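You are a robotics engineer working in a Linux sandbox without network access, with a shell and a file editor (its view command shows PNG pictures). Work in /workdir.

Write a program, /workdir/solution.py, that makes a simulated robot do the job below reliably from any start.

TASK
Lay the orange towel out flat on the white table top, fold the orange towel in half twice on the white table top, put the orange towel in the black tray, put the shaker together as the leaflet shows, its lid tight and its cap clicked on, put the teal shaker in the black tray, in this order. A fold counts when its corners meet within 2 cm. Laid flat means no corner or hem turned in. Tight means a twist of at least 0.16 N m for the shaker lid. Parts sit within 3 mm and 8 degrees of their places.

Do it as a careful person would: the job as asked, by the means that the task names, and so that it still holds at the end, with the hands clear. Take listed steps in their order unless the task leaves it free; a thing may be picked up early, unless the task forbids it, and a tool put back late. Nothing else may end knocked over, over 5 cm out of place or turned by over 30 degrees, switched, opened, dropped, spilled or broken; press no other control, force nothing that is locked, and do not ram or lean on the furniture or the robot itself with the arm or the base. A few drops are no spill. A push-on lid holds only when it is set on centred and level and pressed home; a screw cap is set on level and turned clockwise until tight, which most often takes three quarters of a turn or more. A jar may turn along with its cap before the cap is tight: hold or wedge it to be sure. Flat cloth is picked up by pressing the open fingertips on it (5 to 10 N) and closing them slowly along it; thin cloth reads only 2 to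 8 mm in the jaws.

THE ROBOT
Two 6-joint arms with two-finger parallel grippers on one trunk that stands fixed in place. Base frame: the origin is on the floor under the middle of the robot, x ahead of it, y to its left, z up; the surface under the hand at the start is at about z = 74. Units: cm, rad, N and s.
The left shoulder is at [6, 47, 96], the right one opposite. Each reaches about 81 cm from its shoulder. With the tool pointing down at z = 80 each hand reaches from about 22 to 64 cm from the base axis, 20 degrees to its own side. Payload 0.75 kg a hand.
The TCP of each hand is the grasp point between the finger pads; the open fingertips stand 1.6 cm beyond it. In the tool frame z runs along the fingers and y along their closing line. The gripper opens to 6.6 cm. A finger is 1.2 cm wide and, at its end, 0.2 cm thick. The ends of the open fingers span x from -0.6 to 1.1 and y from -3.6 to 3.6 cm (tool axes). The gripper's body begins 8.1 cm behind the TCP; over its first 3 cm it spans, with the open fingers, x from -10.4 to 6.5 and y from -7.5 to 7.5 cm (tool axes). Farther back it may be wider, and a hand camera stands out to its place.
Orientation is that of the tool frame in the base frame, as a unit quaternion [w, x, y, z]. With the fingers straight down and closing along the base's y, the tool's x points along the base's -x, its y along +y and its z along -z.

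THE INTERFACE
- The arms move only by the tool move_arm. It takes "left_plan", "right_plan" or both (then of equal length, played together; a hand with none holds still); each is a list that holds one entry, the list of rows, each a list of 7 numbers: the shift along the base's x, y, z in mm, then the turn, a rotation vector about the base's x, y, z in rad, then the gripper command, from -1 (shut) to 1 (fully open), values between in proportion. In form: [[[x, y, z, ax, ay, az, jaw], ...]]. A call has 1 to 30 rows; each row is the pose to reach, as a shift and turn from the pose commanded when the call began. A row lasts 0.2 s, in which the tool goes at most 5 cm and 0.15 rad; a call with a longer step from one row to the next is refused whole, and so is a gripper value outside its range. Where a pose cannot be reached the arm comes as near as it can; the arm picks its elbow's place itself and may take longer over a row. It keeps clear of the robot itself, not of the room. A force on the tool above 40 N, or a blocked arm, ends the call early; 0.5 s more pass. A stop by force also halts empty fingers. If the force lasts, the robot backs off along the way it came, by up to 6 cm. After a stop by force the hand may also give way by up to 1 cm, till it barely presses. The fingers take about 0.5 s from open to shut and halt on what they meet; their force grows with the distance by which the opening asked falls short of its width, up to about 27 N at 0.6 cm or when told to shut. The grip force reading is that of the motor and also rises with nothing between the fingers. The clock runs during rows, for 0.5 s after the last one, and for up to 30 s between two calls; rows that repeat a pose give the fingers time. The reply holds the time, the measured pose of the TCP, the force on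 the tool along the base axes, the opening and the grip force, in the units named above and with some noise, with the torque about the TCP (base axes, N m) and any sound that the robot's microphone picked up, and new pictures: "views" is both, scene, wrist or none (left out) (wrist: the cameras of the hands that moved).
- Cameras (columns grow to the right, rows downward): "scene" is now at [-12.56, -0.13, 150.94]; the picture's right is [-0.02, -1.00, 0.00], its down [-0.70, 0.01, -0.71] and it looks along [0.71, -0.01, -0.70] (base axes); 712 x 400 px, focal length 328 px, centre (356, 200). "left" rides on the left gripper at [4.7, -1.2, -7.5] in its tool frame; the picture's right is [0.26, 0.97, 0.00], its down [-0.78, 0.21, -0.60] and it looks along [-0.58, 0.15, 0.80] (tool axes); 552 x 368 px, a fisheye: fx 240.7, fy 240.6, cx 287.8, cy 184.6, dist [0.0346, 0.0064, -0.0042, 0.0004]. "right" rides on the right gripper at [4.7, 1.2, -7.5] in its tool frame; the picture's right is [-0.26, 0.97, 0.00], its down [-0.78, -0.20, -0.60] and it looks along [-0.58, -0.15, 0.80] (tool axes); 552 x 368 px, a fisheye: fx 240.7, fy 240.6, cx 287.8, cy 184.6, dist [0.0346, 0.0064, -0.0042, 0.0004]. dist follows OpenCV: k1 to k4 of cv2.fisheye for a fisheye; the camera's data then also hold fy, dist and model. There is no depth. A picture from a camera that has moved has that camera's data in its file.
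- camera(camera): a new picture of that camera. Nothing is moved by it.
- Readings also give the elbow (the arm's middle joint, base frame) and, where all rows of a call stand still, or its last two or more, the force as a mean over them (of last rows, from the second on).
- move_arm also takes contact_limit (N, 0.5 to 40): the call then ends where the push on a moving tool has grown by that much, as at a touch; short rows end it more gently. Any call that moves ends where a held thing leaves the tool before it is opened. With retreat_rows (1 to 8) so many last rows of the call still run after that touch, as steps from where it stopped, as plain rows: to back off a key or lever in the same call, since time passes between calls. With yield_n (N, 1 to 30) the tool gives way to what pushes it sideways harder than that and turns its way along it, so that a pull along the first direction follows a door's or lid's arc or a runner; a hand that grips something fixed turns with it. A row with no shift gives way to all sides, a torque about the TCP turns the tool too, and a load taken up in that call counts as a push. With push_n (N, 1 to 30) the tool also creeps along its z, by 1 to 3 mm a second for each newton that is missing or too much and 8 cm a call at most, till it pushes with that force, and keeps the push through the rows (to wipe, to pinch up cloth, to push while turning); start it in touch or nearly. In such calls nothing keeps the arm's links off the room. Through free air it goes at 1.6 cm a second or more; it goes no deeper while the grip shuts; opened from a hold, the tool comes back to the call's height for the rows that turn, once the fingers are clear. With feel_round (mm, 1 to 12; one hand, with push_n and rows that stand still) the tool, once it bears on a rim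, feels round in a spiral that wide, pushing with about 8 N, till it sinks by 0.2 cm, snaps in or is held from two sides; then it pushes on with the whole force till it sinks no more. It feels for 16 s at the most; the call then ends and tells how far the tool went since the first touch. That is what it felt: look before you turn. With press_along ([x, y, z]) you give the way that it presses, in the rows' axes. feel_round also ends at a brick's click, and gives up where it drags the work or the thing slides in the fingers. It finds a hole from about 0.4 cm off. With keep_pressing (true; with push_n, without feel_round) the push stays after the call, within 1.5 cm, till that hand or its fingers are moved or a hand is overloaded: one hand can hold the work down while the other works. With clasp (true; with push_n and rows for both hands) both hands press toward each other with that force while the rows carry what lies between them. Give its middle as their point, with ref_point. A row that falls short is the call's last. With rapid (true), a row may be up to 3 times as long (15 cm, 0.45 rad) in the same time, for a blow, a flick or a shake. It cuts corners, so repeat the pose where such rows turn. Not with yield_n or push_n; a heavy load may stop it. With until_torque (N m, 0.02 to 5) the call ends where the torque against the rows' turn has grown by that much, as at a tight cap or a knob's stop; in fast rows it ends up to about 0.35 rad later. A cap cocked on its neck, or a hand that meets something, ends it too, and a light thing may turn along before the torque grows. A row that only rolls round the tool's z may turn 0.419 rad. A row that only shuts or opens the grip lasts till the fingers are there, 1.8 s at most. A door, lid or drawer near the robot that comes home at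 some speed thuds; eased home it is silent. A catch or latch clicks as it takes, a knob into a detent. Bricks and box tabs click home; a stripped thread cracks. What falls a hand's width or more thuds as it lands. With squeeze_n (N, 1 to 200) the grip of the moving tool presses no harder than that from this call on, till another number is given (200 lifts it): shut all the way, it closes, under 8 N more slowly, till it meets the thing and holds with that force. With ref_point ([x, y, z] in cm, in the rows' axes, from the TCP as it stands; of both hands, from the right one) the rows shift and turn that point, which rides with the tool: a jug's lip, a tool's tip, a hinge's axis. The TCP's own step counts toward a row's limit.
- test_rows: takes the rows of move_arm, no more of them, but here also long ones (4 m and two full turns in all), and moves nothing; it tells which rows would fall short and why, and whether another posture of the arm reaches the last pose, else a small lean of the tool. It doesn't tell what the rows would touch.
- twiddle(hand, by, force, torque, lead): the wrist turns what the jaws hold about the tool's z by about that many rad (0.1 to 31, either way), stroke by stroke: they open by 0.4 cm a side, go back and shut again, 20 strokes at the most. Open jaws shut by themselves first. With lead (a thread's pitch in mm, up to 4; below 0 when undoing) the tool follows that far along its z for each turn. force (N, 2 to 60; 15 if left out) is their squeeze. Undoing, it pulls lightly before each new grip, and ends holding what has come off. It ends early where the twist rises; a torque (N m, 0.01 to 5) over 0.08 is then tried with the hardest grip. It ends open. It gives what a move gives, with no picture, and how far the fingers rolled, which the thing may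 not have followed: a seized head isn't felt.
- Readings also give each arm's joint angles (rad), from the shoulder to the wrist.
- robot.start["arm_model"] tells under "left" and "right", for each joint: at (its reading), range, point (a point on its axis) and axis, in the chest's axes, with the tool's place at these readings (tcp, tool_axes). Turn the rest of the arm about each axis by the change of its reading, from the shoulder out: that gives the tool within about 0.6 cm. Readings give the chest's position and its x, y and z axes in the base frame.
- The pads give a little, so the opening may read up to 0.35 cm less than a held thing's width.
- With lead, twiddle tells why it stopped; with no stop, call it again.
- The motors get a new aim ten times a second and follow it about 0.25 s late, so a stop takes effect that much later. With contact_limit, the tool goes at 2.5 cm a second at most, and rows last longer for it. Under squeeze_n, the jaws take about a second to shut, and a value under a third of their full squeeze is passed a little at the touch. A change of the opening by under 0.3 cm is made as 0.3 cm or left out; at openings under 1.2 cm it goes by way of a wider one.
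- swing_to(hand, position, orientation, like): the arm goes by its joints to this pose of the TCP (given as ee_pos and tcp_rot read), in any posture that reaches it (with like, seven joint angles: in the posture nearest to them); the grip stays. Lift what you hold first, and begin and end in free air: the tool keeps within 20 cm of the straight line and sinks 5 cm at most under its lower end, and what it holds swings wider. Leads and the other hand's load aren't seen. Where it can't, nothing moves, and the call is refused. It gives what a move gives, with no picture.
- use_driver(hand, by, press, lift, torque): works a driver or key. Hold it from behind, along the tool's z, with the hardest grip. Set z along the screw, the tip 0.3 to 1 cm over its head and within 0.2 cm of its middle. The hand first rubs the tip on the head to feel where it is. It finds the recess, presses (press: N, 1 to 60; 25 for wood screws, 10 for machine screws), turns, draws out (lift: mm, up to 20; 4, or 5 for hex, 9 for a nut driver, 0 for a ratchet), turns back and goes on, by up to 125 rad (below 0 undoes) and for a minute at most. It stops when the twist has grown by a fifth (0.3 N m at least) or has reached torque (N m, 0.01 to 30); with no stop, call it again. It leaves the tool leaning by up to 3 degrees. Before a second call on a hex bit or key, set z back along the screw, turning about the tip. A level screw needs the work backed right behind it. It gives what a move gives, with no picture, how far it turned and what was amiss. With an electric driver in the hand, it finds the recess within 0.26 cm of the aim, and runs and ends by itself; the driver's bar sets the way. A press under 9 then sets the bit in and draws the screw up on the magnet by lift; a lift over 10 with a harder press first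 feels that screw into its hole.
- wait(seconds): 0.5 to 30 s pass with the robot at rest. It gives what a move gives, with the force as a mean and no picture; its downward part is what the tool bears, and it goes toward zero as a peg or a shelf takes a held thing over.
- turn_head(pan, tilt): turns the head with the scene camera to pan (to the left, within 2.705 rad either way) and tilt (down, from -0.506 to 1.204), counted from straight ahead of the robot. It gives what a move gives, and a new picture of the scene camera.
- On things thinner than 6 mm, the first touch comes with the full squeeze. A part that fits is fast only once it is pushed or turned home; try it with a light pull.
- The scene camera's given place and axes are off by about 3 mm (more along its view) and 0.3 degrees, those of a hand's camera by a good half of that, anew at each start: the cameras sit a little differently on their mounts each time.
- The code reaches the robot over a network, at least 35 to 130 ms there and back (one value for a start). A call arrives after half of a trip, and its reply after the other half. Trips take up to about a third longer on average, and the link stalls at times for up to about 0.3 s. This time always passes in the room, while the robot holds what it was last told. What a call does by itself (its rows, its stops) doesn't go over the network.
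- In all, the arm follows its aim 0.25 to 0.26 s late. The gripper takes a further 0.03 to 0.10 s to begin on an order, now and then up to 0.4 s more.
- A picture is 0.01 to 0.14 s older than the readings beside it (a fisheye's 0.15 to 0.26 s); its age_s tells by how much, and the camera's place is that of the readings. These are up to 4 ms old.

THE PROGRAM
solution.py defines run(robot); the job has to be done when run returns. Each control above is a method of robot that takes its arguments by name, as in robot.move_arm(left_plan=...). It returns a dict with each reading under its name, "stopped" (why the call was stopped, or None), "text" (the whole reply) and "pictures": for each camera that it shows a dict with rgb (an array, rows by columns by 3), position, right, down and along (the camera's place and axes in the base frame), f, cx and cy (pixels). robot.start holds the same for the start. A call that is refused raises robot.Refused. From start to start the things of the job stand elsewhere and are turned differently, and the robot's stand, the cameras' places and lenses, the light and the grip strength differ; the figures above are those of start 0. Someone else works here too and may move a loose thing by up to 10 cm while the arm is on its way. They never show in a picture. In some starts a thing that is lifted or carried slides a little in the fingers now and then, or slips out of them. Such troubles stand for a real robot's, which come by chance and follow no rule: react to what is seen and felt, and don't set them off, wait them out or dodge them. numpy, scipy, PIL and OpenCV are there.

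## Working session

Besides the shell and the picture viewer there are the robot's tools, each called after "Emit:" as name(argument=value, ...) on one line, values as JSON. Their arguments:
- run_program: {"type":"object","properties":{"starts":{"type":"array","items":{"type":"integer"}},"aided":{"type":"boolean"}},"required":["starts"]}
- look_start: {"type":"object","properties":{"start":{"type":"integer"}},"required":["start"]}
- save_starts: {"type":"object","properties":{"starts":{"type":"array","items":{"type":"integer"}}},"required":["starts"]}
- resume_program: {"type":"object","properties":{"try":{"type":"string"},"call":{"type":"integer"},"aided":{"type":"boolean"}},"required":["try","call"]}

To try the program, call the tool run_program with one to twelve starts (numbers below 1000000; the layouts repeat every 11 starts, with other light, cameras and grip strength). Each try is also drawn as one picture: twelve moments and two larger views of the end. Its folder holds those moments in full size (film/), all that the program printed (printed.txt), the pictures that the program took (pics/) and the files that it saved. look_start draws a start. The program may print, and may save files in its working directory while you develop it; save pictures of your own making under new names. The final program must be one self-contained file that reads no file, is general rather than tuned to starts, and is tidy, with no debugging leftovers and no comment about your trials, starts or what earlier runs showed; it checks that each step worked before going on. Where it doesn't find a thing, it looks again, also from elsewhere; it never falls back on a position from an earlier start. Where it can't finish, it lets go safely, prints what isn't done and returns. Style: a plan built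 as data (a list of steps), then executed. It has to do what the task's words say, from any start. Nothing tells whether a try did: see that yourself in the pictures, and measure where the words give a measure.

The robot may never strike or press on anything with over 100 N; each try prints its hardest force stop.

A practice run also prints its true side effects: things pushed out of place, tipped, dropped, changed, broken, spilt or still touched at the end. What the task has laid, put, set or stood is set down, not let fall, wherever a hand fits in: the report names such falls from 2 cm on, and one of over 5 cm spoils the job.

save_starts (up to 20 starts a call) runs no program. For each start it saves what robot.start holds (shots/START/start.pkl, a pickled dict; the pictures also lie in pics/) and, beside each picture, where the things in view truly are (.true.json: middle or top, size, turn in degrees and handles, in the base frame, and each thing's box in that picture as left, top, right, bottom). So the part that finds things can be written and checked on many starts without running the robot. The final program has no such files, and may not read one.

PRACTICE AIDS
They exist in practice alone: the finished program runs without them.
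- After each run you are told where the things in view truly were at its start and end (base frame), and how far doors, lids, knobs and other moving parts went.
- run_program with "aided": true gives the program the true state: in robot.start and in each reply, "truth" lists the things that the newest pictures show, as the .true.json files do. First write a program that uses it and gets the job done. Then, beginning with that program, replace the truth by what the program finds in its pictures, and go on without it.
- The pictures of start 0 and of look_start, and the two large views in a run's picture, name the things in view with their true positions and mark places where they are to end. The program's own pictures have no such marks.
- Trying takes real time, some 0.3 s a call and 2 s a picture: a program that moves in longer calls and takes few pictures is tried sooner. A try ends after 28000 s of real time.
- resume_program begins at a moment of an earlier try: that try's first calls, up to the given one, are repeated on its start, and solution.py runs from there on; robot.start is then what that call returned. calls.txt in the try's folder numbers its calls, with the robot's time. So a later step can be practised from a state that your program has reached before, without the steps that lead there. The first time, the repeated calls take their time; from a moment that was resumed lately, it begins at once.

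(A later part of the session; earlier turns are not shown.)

```bash
cd /workdir && wc -l src/*.py && cat src/f_towel.py
```

```text
   170 src/a_core.py
   410 src/b_rig.py
   233 src/c_see.py
   230 src/d_bench.py
   197 src/e_parts.py
   211 src/f_towel.py
   629 src/g_cloth.py
   434 src/h_shaker.py
   110 src/i_plan.py
  2624 total


# ---------------------------------------------------------------- seeing the towel

CLOTH = 0.45              # the thickness of the towel
LAYER = 0.6               # what a layer of it adds to a pile
WORK = Grid((22, 80), (-62, 42), 0.2)


class Corner:
    """A square corner of the towel's outline, with the two hems that leave it."""

    def __init__(self, point, hems, flaw):
        self.point, self.hems, self.flaw = point, hems, flaw
        self.inward = unit(hems[0] + hems[1])


def line_through(points):
    middle = points.mean(0)
    way = np.linalg.eigh((points - middle).T @ (points - middle))[1][:, -1]
    return middle, way, float(np.sqrt((np.cross(points - middle, way) ** 2).sum(1).mean()))


def crossing(a, a_way, b, b_way):
    return a + a_way * np.cross(b - a, b_way)[2] / np.cross(a_way, b_way)[2]


class Outline:
    """The towel's silhouette in one view, as if it all lay at one height."""

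    def __init__(self, bench, view, grid=WORK, height=CLOTH):
        labels, z = labelled(view), TABLE + height
        self.grid = grid
        orange = (grid.seen(view, labels == ORANGE, z) > 0.5).astype(np.uint8)
        warmth = cv2.GaussianBlur(grid.seen(view, view.rgb @ [1.0, 0.0, -1.0], z), (0, 0), 1.0)
        warmer = 2 * warmth > cv2.dilate(warmth, disc(5)) + cv2.erode(warmth, disc(5))
        self.cells = ndimage.binary_fill_holes(largest(
            cv2.erode(orange, disc(1)) | cv2.dilate(orange, disc(2)) & warmer))
        self.area = self.cells.sum() * grid.step ** 2
        self.points, self.true = np.zeros((0, 3)), np.zeros(0, bool)
        if self.area > 10:
            cells = self.cells.astype(np.uint8)
            self.points = grid.place(cv2.findContours(cells, cv2.RETR_EXTERNAL, cv2.CHAIN_APPROX_NONE)[0][0][:, 0])
            on_table, on_tray = (grid.seen(view, cv2.erode(np.isin(labels, hiding, invert=True).astype(np.uint8), disc(3)), z)
                                 for hiding in ((BLACK, TEAL, HIDDEN), (TEAL, HIDDEN)))
            in_sight = np.where(bench.off_tray(grid.points) < 1.5, on_tray, on_table)
            self.true = grid.value(np.pad(in_sight[2:-2, 2:-2], 2), self.points) > 0.9

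    def corners(self, hem=4.5):
        """The square corners whose two hems run straight over open table."""
        count, span = len(self.points), int(hem / self.grid.step / 1.1)
        if count < 4 * span:
            return []
        before, after = (unit(np.roll(self.points, k, 0) - self.points) for k in (span, -span))
        sharp = (before * after).sum(1) - 9 * (np.cross(before, after)[:, 2] > 0)
        found = []
        for k in np.nonzero((sharp == ndimage.maximum_filter1d(sharp, span, mode="wrap")) & (sharp > -0.6))[0]:
            stretches = [(k + way * np.arange(span // 5, span)) % count for way in (-1, 1)]
            if min(self.true[s].mean() for s in stretches) < 0.6:
                continue
            (a, a_way, a_rough), (b, b_way, b_rough) = (line_through(self.points[s[self.true[s]]]) for s in stretches)
            if abs(a_way @ b_way) > 0.55:
                continue
            point = crossing(a, a_way, b, b_way)
            hems = unit([a - point, b - point])
            blunt = np.linalg.norm(self.points - point, axis=1).min()
            flaw = 1.5 * abs(hems[0] @ hems[1]) + 3 * max(a_rough, b_rough) + 0.7 * blunt
            if all(norm(point - other.point) > 2 for other in found):
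                found.append(Corner(point, hems, flaw))
        return found

    def tip(self, way, near=None):
        """The spot of the outline that sticks out farthest this way, taken as a corner; None if none is seen."""
        points = self.points[self.true]
        if near is not None:
            points = points[np.linalg.norm(points - near, axis=1) < 7]
        if len(points) < 10:
            return None
        point = points[np.argmax(points @ way)]
        square = [corner for corner in self.corners() if norm(corner.point - point) < 2 and corner.flaw < 1.2]
        if square:
            return square[0]
        cloth = self.grid.points[self.cells]
        inward = bearing((cloth[np.linalg.norm(cloth - point, axis=1) < 5] - point).mean(0))
        return Corner(point, [heading(inward - 45), heading(inward + 45)], 2.0)

    def edge(self, point, way):
        """Where the outline ends this way, on the line through this point; None if that is not seen."""
        points = self.points[self.true] - at(point, TABLE)
        along = points @ way
        along = along[(abs(np.cross(points, way)[:, 2]) < 1.2) & (abs(along) < 4)]
        return at(point, TABLE) + np.percentile(along, 80) * way if len(along) > 4 else None

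    def rectangle(self):
        """The four-sided figure that fits the outline, near left corner first, then clockwise from above."""
        if self.area < 100:
            return None
        box = self.grid.place(cv2.boxPoints(cv2.minAreaRect(cv2.findNonZero(self.cells.astype(np.uint8)))))
        middle = box.mean(0)
        box = np.array(sorted(box, key=lambda p: -(bearing(p - middle) - 179) % 360))
        points = self.points[self.true]
        for band in (2.0, 0.8):
            lines = []
            for a, b in zip(box, np.roll(box, -1, 0)):
                along, off = (points - a) @ unit(b - a), abs(np.cross(points - a, unit(b - a))[:, 2])
                near = points[(off < band) & (along > 1) & (along < norm(b - a) - 1)]
                lines.append(line_through(near)[:2] if len(near) > 15 else (a, unit(b - a)))
            box = np.array([crossing(*lines[k - 1], *lines[k]) for k in range(4)])
        return box

    def four_corners(self):
        """The corners of that figure as the outline itself shows them; None where it shows no square one."""
        box, corners = self.rectangle(), self.corners()
        return [min((corner for corner in corners if norm(corner.point - point) < 4 and corner.flaw < 1.2),
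                    key=lambda corner: corner.flaw, default=None) for point in box] if box is not None else [None] * 4

    def box(self):
        """The places of the four corners, or None unless all are seen."""
        corners = self.four_corners()
        return np.array([corner.point for corner in corners]) if all(corners) else None


class Stack:
    """The place where corners of the folded towel lie on one another."""

    def __init__(self, point, ahead, inward, layers, floor=0.0):
        self.point, self.layers = point, layers
        self.ahead, self.inward = ahead, inward         # the ways into the towel across its long and its short hems
        self.floor, self.top = TABLE + floor, TABLE + floor + LAYER * layers
        span = np.arange(-3.5, 6.5, 0.05)
        self.spots = at(point, 0.0) + span[:, None, None] * ahead + span[:, None] * inward
        self.upper, self.others = None, None            # the top layer's corner, and those of the silhouette

    def seen(self, view, image, z):
        return view.sample(image.astype(np.float32), view.project(self.spots + z * UP))

    def cloth(self, view, z):
        """Where the view shows cloth, as if it all lay at this height, and where it shows anything."""
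        red, _, blue = np.moveaxis(cv2.GaussianBlur(view.rgb.astype(np.float32), (0, 0), 0.8), 2, 0)
        shown = self.seen(view, labelled(view) != HIDDEN, z) > 0.99
        return ndimage.binary_fill_holes(largest(self.seen(view, (red - blue) / (red + blue + 25), z) > 0.2)), shown

    def tips(self, cloth, shown):
        """The sharp corners of a silhouette."""
        share = cv2.filter2D(cloth.astype(np.float32), -1, disc(7) / disc(7).sum())
        rim = cloth & ~ndimage.binary_erosion(cloth) & ndimage.binary_erosion(shown, iterations=8)
        share = np.where(rim, share, 1.0)
        return self.spots[(share == ndimage.minimum_filter(share, 11)) & (share < 0.43)]

    def top_tip(self, view):
        """The corner of the top layer, which shows from above as a smooth patch between two hems."""
        red, _, blue = np.moveaxis(np.log(view.rgb + 8.0), 2, 0)
        shades = [self.seen(view, shade, self.top - 0.1) for shade in (red, 0.45 * (blue - red))]
        hems = np.max([np.hypot(*(ndimage.gaussian_filter(shade, blur, order) for shade in shades))
                       for blur, order in (((1.4, 3.5), (1, 0)), ((3.5, 1.4), (0, 1)))], 0)
        cloth, _ = self.cloth(view, self.top - 0.1)
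        smooth = ndimage.binary_fill_holes(cloth & (hems < 3.0 * np.median(hems[cloth]))) if cloth.any() else cloth
        patch = np.argwhere(largest(cv2.morphologyEx(smooth.astype(np.uint8), cv2.MORPH_OPEN, np.ones((13, 13)))))
        if len(patch) < 1000:
            raise Trouble("the towel's top layer is not to be made out")
        near = patch[patch.sum(1) < patch.sum(1).min() + 10]
        return self.spots[tuple(np.maximum(near.min(0) - 3, 0))]

    def read(self, above):
        self.upper = self.top_tip(above)
        self.others = self.tips(*self.cloth(above, (self.top + self.floor) / 2 + 0.15))

    def corners(self):
        return np.vstack([self.upper, self.others])

    def gap(self):
        """How far the corners lie apart."""
        return np.linalg.norm(self.corners()[:, None] - self.corners(), axis=-1).max()

    def shortfall(self):
        """How far the top layer ends before the longest one."""
        return ((self.upper - self.corners()) @ self.inward).max()


def hanging(scene, point, facing):
    """The towel where it hangs in the upright plane through this point: spots, which are cloth, their brightness."""
    across, up = np.meshgrid(np.arange(-24, 24, 0.2), np.arange(TABLE - point[2] - 4, 0, 0.2))
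    spots = point + across[..., None] * np.cross(UP, facing) + up[..., None] * UP
    pixels = scene.project(spots)
    cloth = scene.sample(largest(labelled(scene) == ORANGE).astype(np.float32), pixels) > 0.5
    return spots, cloth, np.log(scene.sample(scene.rgb[..., 0].astype(np.float32), pixels) + 1)


def front_flap(scene, middle):
    """To which side (+1 left, -1 right) the front one of the two flaps under the taut diagonal hangs.

    The front flap's hem runs on as a line beyond the notch between the two tips.
    """
    _, cloth, light = hanging(scene, middle, heading(0))
    low = np.where(cloth.any(0), cloth.argmax(0), len(cloth))
    half = len(low) // 2
    tips = np.array([np.argmin(low[:half]), half + np.argmin(low[half:])])
    notch = tips[0] + np.argmax(low[tips[0]:tips[1] + 1])
    if low[notch] - low[tips].max() < 10:
        return 1 if np.argmin(low) > half else -1
    rise, run = np.gradient(cv2.GaussianBlur(light, (0, 0), 1.0))
    inside = cv2.erode(cloth.astype(np.uint8), disc(4))

    def line(way, offset):
        (dx, dy, _), steps = heading(way), np.arange(8, 45)
        cells = [low[notch] + steps * dy + offset * dx, notch + steps * dx - offset * dy]
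        return abs(ndimage.map_coordinates((rise * dx - run * dy) * inside, cells, order=1).mean())

    strengths = [max(line(bearing([notch - tip, low[notch] - low[tip]]) + off, offset)
                     for off in range(-12, 13, 2) for offset in range(-3, 4)) for tip in tips]
    return 1 if strengths[1] > strengths[0] else -1
```

View /workdir/tmp/a.png

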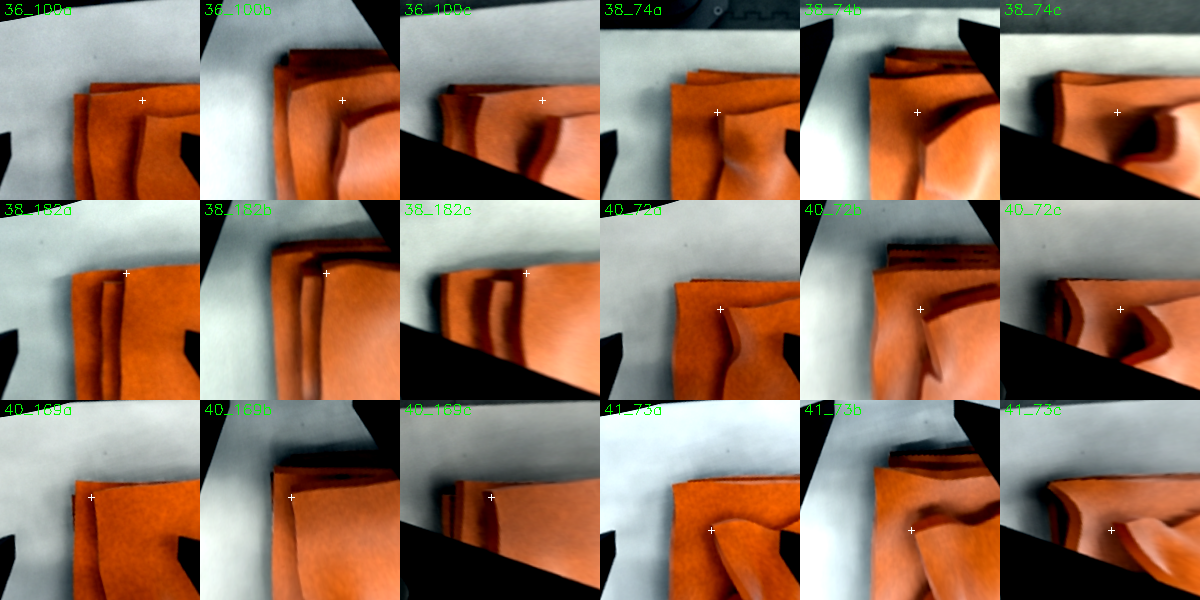

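```bash
cd /workdir && cat src/g_cloth.py
```

```text
# ---------------------------------------------------------------- handling the towel

# So many layers are pinched at an edge: from this opening, so far in, with this pin, and these rolls at first and last.
EDGE_PINCHES = {1: (3.6, 2.0, 1.1, 8.0, 8.0), 2: (4.8, 4.1, 2.7, 10.0, 18.0), 3: (5.0, 2.5, 1.5, 15.0, 20.0)}


class Pinch:
    """How a hand takes hold of cloth: where its fingertips meet, and from which opening.

    At an edge one finger rests on the cloth. The hand shifts by `pin` as it closes, so that this
    finger stays put, and it rolls, so that the other one sweeps along the table and under all layers.
    """

    def __init__(self, spot, R, opening, pin, rolls=(0.0, 0.0), layers=1, base=TABLE):
        self.spot, self.R, self.opening, self.pin, self.rolls = spot, R, opening, pin, rolls
        self.layers, self.base = layers, base           # how many layers it takes, and the height that they lie on

    def pose(self, up=0.0, share=0.0):
        """The hand with its fingertips so far above what they touch, and closed by this share."""
        opening = (1 - share) * self.opening
        R = turn(np.cross(self.pin, UP), np.interp(share, (0, 0.6), self.rolls)) @ self.R
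        p = self.spot - (1 - share) * self.pin - R @ TIPS
        stack = max(0.8 * CLOTH * (self.layers - 1 + (self.layers == 3)) - opening * abs(R[2, 1]), 0.0)
        return p + (self.base + stack + up - lowest_tip(p, R, opening)) * UP, R

    def fits(self, bench, arm):
        points = hand_points(*self.pose(), self.opening)
        off_tray = bench.off_tray(points[points[:, 2] < TABLE + 3])
        return (bench.room(points).min() > 0.5 and (off_tray.min() > 0.6 or off_tray.max() < -1.8)
                and all(arm.reaches(*self.pose(*stage), 0.6) for stage in ((-0.6, 0.6), (-0.6, 0), (7, 0), (2.5, 1))))


def corner_pinches(bench, arm, corner):
    """The ways for this hand to take the corner, each with its cost; the hand keeps off the leaflet at the back."""
    outward, zone = arm.outward(corner.point), bench.zone()
    for off in range(-180, 180, 15) if norm((corner.point - arm.kin.shoulder)[:2]) < 72 else ():
        yaw = bearing(corner.inward) + off
        swing = abs(wrap(yaw - outward))
        closing = heading(yaw + 90) * np.sign(heading(yaw + 90) @ corner.inward)
        edgewise = min(1.0, 1.42 * closing @ corner.inward)
        for lean in range(0, 37 if swing < 40 else 13, 4) if swing < 150 else ():
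            pinch = Pinch(corner.point + (1.8 + 0.7 * edgewise) * corner.inward,
                          tool(yaw, lean, yaw + 180 * (swing > 90)), 5.5 - 1.9 * edgewise, 1.2 * edgewise * closing)
            points = hand_points(*pinch.pose(), pinch.opening) - zone
            overhang = max((points[:, 0] - 0.3 * points[:, 2]).max() - TOWEL[1] - 2.5, 0)
            yield (0.01 * lean + 0.001 * (swing + abs(off)) + 0.3 * (off % 45 > 0) + 0.3 * edgewise + 0.1 * overhang,
                   pinch)


def corner_pinch(bench, arm, corner):
    """The best way for this hand to take the corner; None if there is none."""
    options = sorted(corner_pinches(bench, arm, corner), key=lambda option: option[0])
    return next((pinch for _, pinch in options if pinch.fits(bench, arm)), None)


def edge_pinch(bench, arm, edge, inward, along, layers=1, rolling=(1.0, 0.5, 0.0), base=TABLE):
    """A pinch across the edge at this spot, the hand leant `along` it as the reach asks; None if there is none."""
    opening, inset, pin, *rolls = EDGE_PINCHES[layers]
    pinches = (Pinch(edge + inset * inward, tool(bearing(along), lean), opening, pin * inward, share * np.array(rolls),
                     layers, base) for share in rolling for lean in range(0, 31, 3))
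    return next((pinch for pinch in pinches if pinch.fits(bench, arm)), None)


def hem_pinch(bench, arm, corner, inward, **options):
    """A pinch across the long hem, just beside this hand's corner of it; None if there is none."""
    along = np.cross(UP, inward) * -arm.sign * np.sign(inward[0])
    return edge_pinch(bench, arm, corner.point + ASIDE * along, inward, along, **options)


def has_cloth(arm):
    return 0.1 < arm.opening < 3.0


def pinch_up(job, pinches):
    """Press the open fingertips on the cloth, close them slowly and lift."""
    rig = job.rig
    for arm, pinch in pinches.items():
        rig.move(arm, *pinch.pose(1.5), opening=pinch.opening)
    rig.follow({arm: [pinch.pose(1.5)] for arm, pinch in pinches.items()})
    rig.follow({arm: [pinch.pose(-0.6)] for arm, pinch in pinches.items()}, speed=2, free=False)
    for _ in range(3):
        shut = min(1 - arm.opening / pinch.opening for arm, pinch in pinches.items())
        shares = np.minimum(1, np.arange(max(shut, 0) + 0.1, 1.25, 0.1))
        if rig.send({arm: (arm.aims([(*pinch.pose(-0.6, share), None) for share in shares]),
                           [jaw_for(pinch.opening * (1 - share)) for share in shares])
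                     for arm, pinch in pinches.items()}, free=False, squeeze_n=200):
            break
    rig.follow({arm: [(arm.p + 2.5 * UP, arm.R)] for arm in pinches}, speed=5)


def take(job, corners, pinch_at, layers=1):
    """Pinch the towel at these corners, {arm: corner}, aiming anew from close by; give the corners as seen there.

    A hand that misses tries again.
    """
    def pinches(outlines):
        options = {arm: corners[arm] and pinch_at(arm, corners[arm], outline) for arm, outline in outlines.items()}
        if not all(options.values()):
            raise Trouble("a corner of the towel cannot be got at")
        return options

    corners, empty = dict(corners), list(corners)
    for _ in range(3):
        for arm, pinch in pinches(dict.fromkeys(empty)).items():
            job.bench.go(arm, *pinch.pose(6.0), opening=FULL_OPENING)
        outlines = {arm: Outline(job.bench, job.rig.look(arm), Grid.around(corners[arm].point, 12), layers * CLOTH)
                    for arm in empty}
        corners.update({arm: outline.tip(-corners[arm].inward, corners[arm].point) for arm, outline in outlines.items()})
        pinch_up(job, pinches(outlines))
        for arm in empty:
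            job.twists[arm] = wrap(bearing(-arm.R[:, 0]) - bearing(corners[arm].inward))
        empty = [arm for arm in empty if not has_cloth(arm)]
        if not empty:
            return corners
    raise Trouble("a corner of the towel was missed")


def take_corners(job, corners):
    take(job, corners, lambda arm, corner, _: corner_pinch(job.bench, arm, corner))


def take_hem(job, corners, inward, **options):
    corners = take(job, corners, lambda arm, corner, _: hem_pinch(job.bench, arm, corner, inward, **options))
    job.twists = {arm: -45 * arm.sign for arm in corners}
    return corners


def open_on_cloth(job, arms, opening, onward):
    """Open slowly, the lower finger keeping its height."""
    shares = np.arange(1, 7) / 6
    job.rig.send({arm: (arm.aims([(arm.p + share * (opening / 2 * abs(arm.R[2, 1]) * UP + 0.5 * onward), arm.R, None)
                                  for share in shares]), [jaw_for(share * opening) for share in shares])
                  for arm in arms})


def let_go(job, arms, onward=np.zeros(3)):
    """Open, slip out from under the hem and rise."""
    open_on_cloth(job, arms, 4.5, onward)
    job.rig.follow({arm: [arm.reaching(arm.tips + out * onward + up * UP, arm.R) for out, up in ((2.0, 1), (2.5, 6))]
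                    for arm in arms}, speed=4)


def tow(job, routes, speed=8.0):
    """Move hands that hold cloth."""
    if not job.rig.follow(routes, speed=speed) or not all(has_cloth(arm) for arm in routes):
        raise Trouble("the towel slipped from the fingers")


def slide(job, spots, shift, height):
    """Press the open fingertips down to this height at these spots, {arm: spot}, and draw the towel along as it lies."""
    yaw = wrap(bearing(shift), 180)

    def poses(share, up):
        return {arm: [arm.touching(at(spot + share * shift, TABLE + up), yaw)] for arm, spot in spots.items()}

    for arm, (pose,) in poses(0, 6.0).items():
        job.bench.go(arm, *pose, opening=5.5)
    job.rig.follow(poses(0, height + 2.0))
    for share in (0, 1):
        job.rig.follow(poses(share, height), speed=2.5, free=False)
    job.rig.follow(poses(1, 6.0), speed=4)


def survey(job, height=CLOTH):
    """The towel's outline with the free hands out of the picture."""
    job.bench.park()
    return Outline(job.bench, job.rig.scene(), WORK, height)


# ---------------------------------------------------------------- spreading the towel

def zone_point(bench, x, y, z):
    """A point counted from the middle of the near edge of the towel's stretch."""
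    return bench.zone() + [x, TOWEL[0] / 2 + y, z]


def true_corners(outline, flaw=1.2):
    return sorted((corner for corner in outline.corners() if corner.flaw < flaw), key=lambda corner: corner.flaw)


def trail(job, arm):
    """Hang the towel from one hand and trail its lowest point, always a corner, onto the table; give that."""
    side = arm.sign
    hang, way = at((job.bench.zone()[0] + 7, -13 * side), TABLE), heading(70 * side)

    def over(along, up):
        return arm.touching(hang + along * way + up * UP)

    first = at(arm.tips + 4 * side * heading(90), max(arm.tips[2] + 12, TABLE + 14))
    tow(job, {arm: [arm.touching(first), over(22, 46), over(12, 57), over(0, 57)]}, speed=11)
    job.rig.call("wait", seconds=1.5)
    spots, cloth, _ = hanging(job.rig.scene(), arm.tips, heading(bearing(hang)))
    length = np.clip(arm.tips[2] - spots[cloth][:, 2].min(initial=arm.tips[2]), 30, 52)
    tow(job, {arm: [over(0, length + 1), over(12, length - 4), over(32, length - 19)]})
    return Outline(job.bench, job.rig.scene()).tip(-way)


def tow_abreast(job, places, span, way, speed=8.0):
    """Move both hands through (x, z, lean), each turned as its corner will lie: the cloth between (0) or beyond (1)."""
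    routes = {arm: [] for arm in job.rig.arms}
    for arm, (x, z, *lean) in itertools.product(routes, places):
        point = zone_point(job.bench, x, arm.sign * span / 2, z)
        swing = wrap(job.twists[arm] - arm.sign * (90 - 45 * way) - arm.outward(point))
        routes[arm].append(arm.touching(point, arm.outward(point) + np.clip(swing, -150, 150), *lean))
    tow(job, routes, speed)


def stretch(job, way):
    """Lift the towel with both hands and part them until it is taut; give how far apart they then are."""
    left, right = job.rig.arms
    tow(job, {arm: [(arm.p + max(TABLE + 9 - arm.tips[2], 0) * UP, arm.R)] for arm in job.rig.arms})
    apart = norm((left.tips - right.tips)[:2])
    for span in (26.0, 29.0, 32.0, 35.0, 37.5, 39.5, 41.0, 42.5, 44.0, 46.5, 49.0, 51.0, 52.5):
        if span > min(apart - 3, 37):
            tow_abreast(job, [(18, 31.5)], span, way)
            apart = norm(left.tips - right.tips)
            if apart < span - 0.9:
                break
    return apart


def lay_tips(job):
    """Trail the two corners that hang from the taut diagonal onto the table, the nearer one on top.

    That corner ends a long hem from the farther hand, so the other hand lets go to take it.
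    """
    left, right = job.rig.arms
    middle, span = (left.tips + right.tips) / 2, norm(left.tips - right.tips) - 0.5
    job.rig.call("wait", seconds=1.5)
    arm = left if front_flap(job.rig.scene(), middle) > 0 else right
    tow_abreast(job, [(-3.0, 30.0)], span, 0)
    job.rig.call("wait", seconds=1.0)
    tow_abreast(job, [(-2.5, 25.0), (7.0, 20.5), (20.0, 13.5)], span, 0)
    tow(job, {arm: [arm.touching(zone_point(job.bench, 27.0, 18.0 * arm.sign, 2.5), -90 * arm.sign)]}, speed=6)
    let_go(job, [arm])
    return {arm: survey(job).tip(heading(180 - 25 * arm.sign))}


def lay(job, lean):
    """Draw the held hem taut, touch the lower one down and draw the held one on over it, toward the robot."""
    span = stretch(job, 1) - 0.3
    if not TOWEL[0] - 9 < span < TOWEL[0] + 1:
        raise Trouble("the hands do not hold a long hem")
    inside = max((TOWEL[0] - span) / 2, 1.0)
    length, end = TOWEL[1] - inside, inside - 0.8 + 0.04 * lean
    touch = end + length + 3.0
    tow_abreast(job, [(touch + 4, length + 4)], span, 1, speed=7)
    job.rig.call("wait", seconds=1.5)
    tow_abreast(job, [(touch + 4, length + 2), (touch - 9, length - 4), (end + 4, 2.8, lean), (end, 1.0, lean)], span, 1)
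    let_go(job, job.rig.arms, heading(180) * (lean > 0))


def take_any_corner(job, outline):
    """Pinch the corner that is easiest to get at; give the hand that holds it."""
    rig, bench = job.rig, job.bench
    corners = true_corners(outline, 2.0) + [outline.tip(heading(way)) for way in range(0, 360, 30)]
    options = sorted(((corner.flaw + cost + 0.3 * (arm is rig.left), arm, corner, pinch) for arm in rig.arms
                      for corner in corners if corner for cost, pinch in corner_pinches(bench, arm, corner)),
                     key=lambda option: option[0])
    arm, corner = next(((arm, corner) for _, arm, corner, pinch in options if pinch.fits(bench, arm)), (None, None))
    if arm is None:
        raise Trouble("no edge of the towel can be got at")
    take_corners(job, {arm: corner})
    return arm


def take_top(job, stack):
    """Pinch only the top layer of the folded towel, beside its corner; give the hand that holds it."""
    for arm in job.rig.arms[::-1]:
        pinch = edge_pinch(job.bench, arm, stack.upper + TOP_SIDE * stack.ahead, stack.inward, stack.ahead,
                           rolling=[TOP_ROLL], base=stack.top - TOP_PRESS)
        if pinch:
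            job.bench.go(arm, *pinch.pose(5.0), opening=pinch.opening)
            pinch_up(job, {arm: pinch})
            job.twists[arm] = wrap(bearing(stack.ahead) - bearing(stack.ahead + stack.inward))
            return arm
    raise Trouble("the towel's top layer cannot be got at")


def hold_diagonal(job, arm):
    """From one held corner, get two opposite ones into the hands and draw the towel taut between them."""
    rig, bench = job.rig, job.bench
    for _ in range(3):
        other = rig.other(arm)
        take_corners(job, {other: trail(job, arm)})
        if stretch(job, 0) > np.hypot(*TOWEL) - 4.5:
            return
        tow_abreast(job, [(14, 31.5)], 24, 0)
        rig.grip([arm], 4.5, rows=6)
        bench.park(arm)
        arm = other
    raise Trouble("no opposite corners of the towel came to hand")


def clean_hems(job, outline):
    """The long hems that can be taken as the towel lies, the near one first: (corners, the way inward)."""
    corners = outline.four_corners()
    for a, b, way in ((corners[0], corners[3], 1), (corners[1], corners[2], -1)):
        if a and b and TOWEL[0] - 2.1 < norm(a.point - b.point) < TOWEL[0] + 1.2 and a.point[1] > b.point[1] + 35:
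            ends, inward = dict(zip(job.rig.arms, (a, b))), way * np.cross(unit(a.point - b.point), UP)
            if all(hem_pinch(job.bench, arm, corner, inward) for arm, corner in ends.items()):
                yield ends, inward
< truncated lines 305-308 >
... of a long hem into the hands and lay the towel down from them."""
    outline, relaid = survey(job), job.relaid
    box, hem = outline.rectangle(), next(clean_hems(job, outline), None)
    job.relaid += 1
    if relaid < 3 and hem and outline.area > 900:
        take_hem(job, *hem)
    elif relaid < 1 and measures(box, (13.0, 19.0), (41.0, 48.0)):       # folded once: upright hands take the upper layer
        take_hem(job, dict(zip(job.rig.arms, corners_of(box)[::3])), axes_of(box)[0], rolling=[0.0])
    else:
        job.relaid = 0
        arm = take_top(job, gauge(job)) if job.stack else take_any_corner(job, outline)
        if not has_cloth(arm):
            raise Trouble("the towel's top layer was missed")
        job.stack = None
        hold_diagonal(job, arm)
        take_corners(job, lay_tips(job))
    lay(job, 25 if job.relaid else 0)


def corners_of(box):
    return [Corner(point, unit([box[k - 1] - point, box[k - 3] - point]), 0.0) for k, point in enumerate(box)]


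def sides(box):
    return np.linalg.norm(box - np.roll(box, -1, 0), axis=1)


def axes_of(box):
    """The ways ahead and to the left along the towel."""
    across = unit(box[0] + box[1] - box[2] - box[3])
    return np.cross(across, UP), across


def measures(box, depth, length):
    """Whether there is an oblong, and its sides lie within these limits."""
    return box is not None and all(low < side < high for side, (low, high) in zip(sides(box), [depth, length] * 2))


def is_flat(job):
    outline = survey(job)
    box = outline.box()
    return (measures(box, (28.0, 30.5), (42.9, 45.8)) and outline.area > 1250
            and job.bench.off_zone(box).max() < 3.5 and job.bench.inset_at(box).min() > 0.5)


def drop_cloth(job):
    """Lower whatever cloth the hands hold onto the table and let it go."""
    arms = [arm for arm in job.rig.arms if has_cloth(arm)]
    high = [arm for arm in arms if arm.tips[2] > TABLE + 6]
    if high:
        job.rig.follow({arm: [arm.touching(zone_point(job.bench, x, 12 * arm.sign * (len(arms) - 1), z))
                              for x, z in ((22, min(arm.tips[2] - TABLE, 25)), (6, 3))] for arm in high}, speed=8)
    if arms:
        let_go(job, arms)


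# ---------------------------------------------------------------- folding the towel

SKEW = 1.25               # the first fold's upper layer lies this far left, as the second fold takes up less of it
ASIDE = 1.5
SIDE = 6.0
LEAD = 12.0
SPREAD1, PULL2, DRIFT2, GOAL2 = 0.15, 11.9, -0.5, 26.5
SLACK = {1: 1.0, 2: 1.7}
TOP_SIDE, TOP_ROLL, TOP_PRESS = 1.5, 0.0, 0.9
TUG_MORE = 0.3
MEET1, MEET2 = 1.95, 1.8


class Flap:
    """The part of the towel that a hand turns over onto a corner."""

    def __init__(self, arm, corner, onward, inward, aside, half, layers, leans):
        self.arm, self.corner, self.layers = arm, corner, layers
        self.onward, self.inward = onward, inward       # the way the flap goes, and along its hem from the corner
        self.aside, self.half = aside, half             # from the corner to the fingers, and to the fold
        self.leans = leans                              # of the hand: over the fold, halfway down, at the end
        self.radius = half - 5.4 + 0.4 * layers         # from the fold to the fingertips, too short at first

    def pose(self, along, up, lean):
        point = self.corner + self.aside * self.inward + (along - self.half) * self.onward + up * UP
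        return self.arm.touching(point, bearing(self.inward), lean, bearing(-self.onward))

    def swung(self, angle, lean):
        return self.pose(*self.radius * heading(angle)[:2], lean)

    def rising(self):
        arc = ((155, 0.0), (130, 0.0), (110, 0.5), (90, 1.0))[self.layers - 1:]
        return [self.swung(angle, share * self.leans[0]) for angle, share in arc]

    def halfway(self):
        return [self.swung(48, self.leans[1])]

    def falling(self):
        return [self.swung(24, (self.leans[1] + self.leans[2]) / 2 if self.layers == 1 else 0.8 * self.leans[2])]

    def landing(self):
        slack = SLACK[self.layers]
        return [self.pose(self.radius + min(slack, 1.4 * self.layers - 1.3), 0.6 + 0.8 * self.layers, self.leans[2]),
                self.pose(self.radius + slack, 0.6 + 0.8 * self.layers, self.leans[2])]

    def smoothing(self):
        """The open hand goes on, and its rear finger strokes the curled end down."""
        up = 0.1 + 1.3 * self.layers
        return [self.pose(max(self.half - 1.0, self.radius + SLACK[self.layers] + 0.7), up + 0.7, 0.5 * self.leans[2]),
                self.pose(self.half + 1.0, up, 0), self.pose(self.half + 2.4, up, 0), self.pose(self.half + 2.6, 7.0, 0)]

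    def excess(self, bench, view):
        """Find the corner anew, and tell by how much the part that lies still exceeds a half; None if that is not seen."""
        grid = Grid.around(self.corner - 0.5 * self.half * self.onward, 0.5 * self.half + 9)
        corner = Outline(bench, view, grid, self.layers * CLOTH).tip(unit(self.onward - self.inward), self.corner)
        fold = Outline(bench, view, grid, 2 * self.layers * CLOTH).tip(unit(-self.onward - 0.5 * self.inward),
                                                                       self.corner - self.half * self.onward)
        if corner is None or fold is None:
            return None
        self.corner = corner.point
        return (corner.point - fold.point) @ self.onward - self.half


def lay_flaps(job, flaps):
    tow(job, {flap.arm: flap.falling() + flap.landing() for flap in flaps}, speed=5)
    open_on_cloth(job, [flap.arm for flap in flaps], 3.0 + 0.5 * flaps[0].layers, flaps[0].onward)
    job.rig.follow({flap.arm: flap.smoothing() for flap in flaps}, speed=4)


def seen_box(job, layers):
    outline = survey(job, layers * CLOTH)
    box = outline.box() if layers == 1 else outline.rectangle()
    if box is None:
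        raise Trouble("the towel's corners are not to be made out")
    return box


def fold_lengthwise(job):
    """Both hands take the far corners and lay them on the near ones."""
    rig, box = job.rig, seen_box(job, 1)
    ahead, across = axes_of(box)
    job.relaid, job.stack = 0, None
    taken = take_hem(job, dict(zip(rig.arms, corners_of(box)[1:3])), -ahead)
    outline, flaps = Outline(job.bench, rig.scene()), []
    for arm, point in zip(rig.arms, box[::3]):
        corner, inward = outline.tip(unit(arm.sign * across - ahead), point), -arm.sign * across
        aside = (arm.tips - taken[arm].point) @ inward - arm.sign * SKEW - SPREAD1
        flaps.append(Flap(arm, corner.point if corner else point, -ahead, inward, aside, 14.5, 1, (0, 14, 28)))
    tow(job, {flap.arm: flap.rising() for flap in flaps}, speed=6)
    for flap in flaps:
        flap.radius = 8.25 + 1.1 * np.clip(flap.excess(job.bench, rig.look(flap.arm)) or 2.5, 0.5, 4.2)
    for left_to_try in range(4, -1, -1):
        tow(job, {flap.arm: flap.halfway() for flap in flaps}, speed=5)
        excesses = [flap.excess(job.bench, rig.look(flap.arm)) or 0.0 for flap in flaps]
        misses = [0.0 if -1.0 < excess < 0.7 else excess for excess in excesses]
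        if not any(misses) or not left_to_try:
            break
        for flap, miss in zip(flaps, misses):
            flap.radius = np.clip(flap.radius + np.clip(1.1 * miss, -2.2, 1.5), 6.5, 13.4)
        if min(misses) < 0:       # too much is up, so some is laid back
            tow(job, {flap.arm: [flap.swung(angle, 0) for angle in (90, 130, 90)] for flap in flaps}, speed=6)
    lay_flaps(job, flaps)


def peering(bench, arm, stack, way, backs, lean, height):
    """A pose in which the hand's camera looks this way at the stack, from so far back; None if there is none."""
    R = tool(bearing(way), lean)
    places = (at(stack.point, height) - back * way - R @ arm.camera_p for back in backs)
    return next(((p, R) for p in places if arm.reaches(p, R, 0.3) and bench.hand_room(p, R, FULL_OPENING) > 1.0), None)


def inspect(job, stack, arms):
    """Look at the stack from close by with the first of these hands that gets there."""
    rig, bench = job.rig, job.bench
    for arm in arms:
        above = peering(bench, arm, stack, stack.ahead, (0.5, 1.5), -6, stack.top + 12.0)
        if above:
            bench.go(arm, above[0] + 2 * UP, above[1], opening=FULL_OPENING)
            rig.move(arm, *above, hold=2)
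            stack.read(rig.look(arm))
            return stack
    raise Trouble("the towel's corners cannot be looked at")


def is_strip(job):
    box = survey(job, 2 * CLOTH).rectangle()
    if not measures(box, (13.2, 15.3), (42.5, 46.3)):
        return False
    ahead, across = axes_of(box)
    return all(inspect(job, Stack(point, ahead, -arm.sign * across, 2), [arm]).gap() < MEET1
               for arm, point in zip(job.rig.arms, box[::3]))


def take_end(job, corner, ahead, inward, side, layers):
    """Pinch all layers of an end of the folded towel, so far from its near corner; give that corner as seen there."""
    def pinch_at(arm, corner, outline):
        middle = corner.point + side * ahead
        edge = outline and outline.edge(middle, -inward)
        return edge_pinch(job.bench, arm, middle if edge is None else edge, inward, ahead, layers)

    arm = job.rig.right
    corner = take(job, {arm: corner}, pinch_at, layers)[arm]
    if layers == 2 and arm.opening < 0.38:
        raise Trouble("not all layers of the towel came to hand")
    return corner


def fold_crosswise(job):
    """The right hand takes the strip's end, draws the other end well within its reach, and lays the one on the other."""
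    rig, arm, box = job.rig, job.rig.right, seen_box(job, 2)
    if box[:, 0].min() < job.bench.near - 1.5:
        spots = [corner.point + 5.5 * corner.inward for corner in corners_of(box)[1:3]]
        slide(job, dict(zip(rig.arms, spots)), (job.bench.near - box[:, 0].min()) * heading(0), 0.5)
        box = seen_box(job, 2)
    ahead, across = axes_of(box)
    taken = take_end(job, corners_of(box)[3], ahead, across, SIDE, 2)
    start, aside = at(arm.tips, TABLE), (arm.tips - taken.point) @ ahead + DRIFT2
    goal = max(job.bench.tray_edge(TOWEL[1] / 2) + GOAL2, -7.0)
    tow(job, {arm: [arm.touching(start - back * across + up * UP, bearing(ahead))
                    for back, up in ((1, 6), (7, 10), (start[1] - goal + 35.3, 12))]}, speed=6)
    corner = Outline(job.bench, rig.scene(), WORK, 2 * CLOTH).tip(
        unit(across - ahead), box[0] + (goal - box[0][1]) * across)
    if corner is None:
        raise Trouble("the left end of the towel is not to be seen")
    flap = Flap(arm, corner.point, across, ahead, aside, 22.0, 2, (55, 55, 18))
    tow(job, {arm: flap.rising()}, speed=6)
    flap.radius = PULL2 + np.clip(flap.excess(job.bench, rig.scene()) or 5.3, 3.8, 6.8)
    for stage in (flap.halfway, flap.falling):
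        tow(job, {arm: stage()}, speed=5)
        flap.excess(job.bench, rig.scene())
    lay_flaps(job, [flap])
    square_up(job)


def gauge(job):
    """Find the twice folded towel on the table or in the tray, and look at its corners from close by."""
    job.stack = None
    box = seen_with_tray(job).rectangle()
    if not measures(box, (13.0, 18.5), (19.5, 26.0)):
        raise Trouble("the towel does not lie folded in four")
    stowed = job.bench.off_tray(box.mean(0)) < 0
    box = np.roll(box, int(stowed), 0)              # the towel's own corners come first
    ahead, across = axes_of(box)
    job.stack = inspect(job, Stack(box[0], ahead, -across, 4, TRAY_FLOOR * stowed), job.rig.arms[::-1])
    return job.stack


def tug(job, stack):
    """Draw the top layer's corner out onto the others."""
    arm = take_top(job, stack)
    if has_cloth(arm):
        beside = np.clip(1.5 * (stack.corners().mean(0) - stack.upper) @ stack.ahead + 0.2, -1.5, 1.5)
        shift = beside * stack.ahead - (stack.shortfall() + TUG_MORE) * stack.inward
        start = at(arm.tips, stack.top) - arm.R @ TIPS
        job.rig.follow({arm: [(start + share * shift + up * UP, arm.R) for share, up in ((0.3, 2.2), (1, 1.5), (1, 0.6))]},
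                       speed=4)
    let_go(job, [arm], -0.7 * stack.inward)


def square_up(job):
    """The outer layer of a fold takes the longer way round, so it may end short; then it is drawn out."""
    stack = gauge(job)
    for _ in range(3):
        if stack.gap() < 1.5 or not 0.8 < stack.shortfall() < 3.4:
            break
        tug(job, stack)
        stack = gauge(job)


def is_folded(job):
    stack = job.stack or gauge(job)
    return stack.floor == TABLE and stack.gap() < MEET2


def trailing(start, way, goal, goal_way, lead=12.0):
    """Places and headings for a hand that trails the folded towel round a bend."""
    first, last = start - lead * way, goal - lead * goal_way
    knots = np.array([first, first + 13 * way, last - 7 * goal_way, last])
    t = np.linspace(0, 1, 11)[:, None]
    ways = unit(np.hstack([(1 - t) ** 2, 2 * t * (1 - t), t ** 2]) @ np.diff(knots, axis=0))
    return np.hstack([(1 - t) ** 3, 3 * t * (1 - t) ** 2, 3 * t ** 2 * (1 - t), t ** 3]) @ knots + lead * ways, ways


def stow_towel(job):
    """Trail the folded towel by its last fold over the tray's rim, so that its layers stay as they lie."""
    rig, bench, arm, box = job.rig, job.bench, job.rig.right, seen_box(job, 3)
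    ahead, across = axes_of(box)
    job.stack = None
    take_end(job, corners_of(box)[3], ahead, across, 7.3, 3)
    bench.follow_tray(rig.scene())
    (middle, along), start = bench.tray, at(arm.tips, TABLE)
    goal = middle + 10.5 * heading(along)
    points, ways = trailing(start + 1.5 * across, -across, goal, heading(along), LEAD)
    heights = np.minimum(7.5, 2.8 + 2.2 * np.arange(len(points))[::-1])
    tow(job, {arm: [arm.touching(point + up * UP, bearing(way) + 90, 20, bearing(-way))
                    for point, way, up in zip(points, ways, heights)]}, speed=5)
    let_go(job, [arm], 0.7 * heading(along))
    push_back(job)
    square_up(job)


def seen_with_tray(job):
    job.bench.park()
    scene = job.rig.scene()
    job.bench.follow_tray(scene)
    return Outline(job.bench, scene, WORK, 3.5 * CLOTH)


def push_back(job):
    """Slide the towel to the near end of the tray, so that the far end is left to the shaker."""
    points = seen_with_tray(job).points
    if len(points) == 0:
        raise Trouble("the towel is not to be seen")
    middle, axes = job.bench.tray[0], turn(UP, job.bench.tray[1])
    own = (points - middle) @ axes
    tail = own[own[:, 0] < own[:, 0].min() + 7]
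    end = np.array([own[:, 0].min(), (tail[:, 1].min() + tail[:, 1].max()) / 2, 0.0])
    shift = [3.2 - TRAY[0] / 2, 0.0, 0.0] - end
    if shift[0] < -1.5:
        slide(job, {job.rig.right: middle + axes @ (end + [4.5, 0.0, 0.0])}, axes @ shift, TRAY_FLOOR + 1.1)


def towel_in_tray(job):
    outline, stack = seen_with_tray(job), job.stack
    return (270 < outline.area < 430 and job.bench.off_tray(outline.points).max() < 0.5
            and stack is not None and stack.gap() < MEET2)
```

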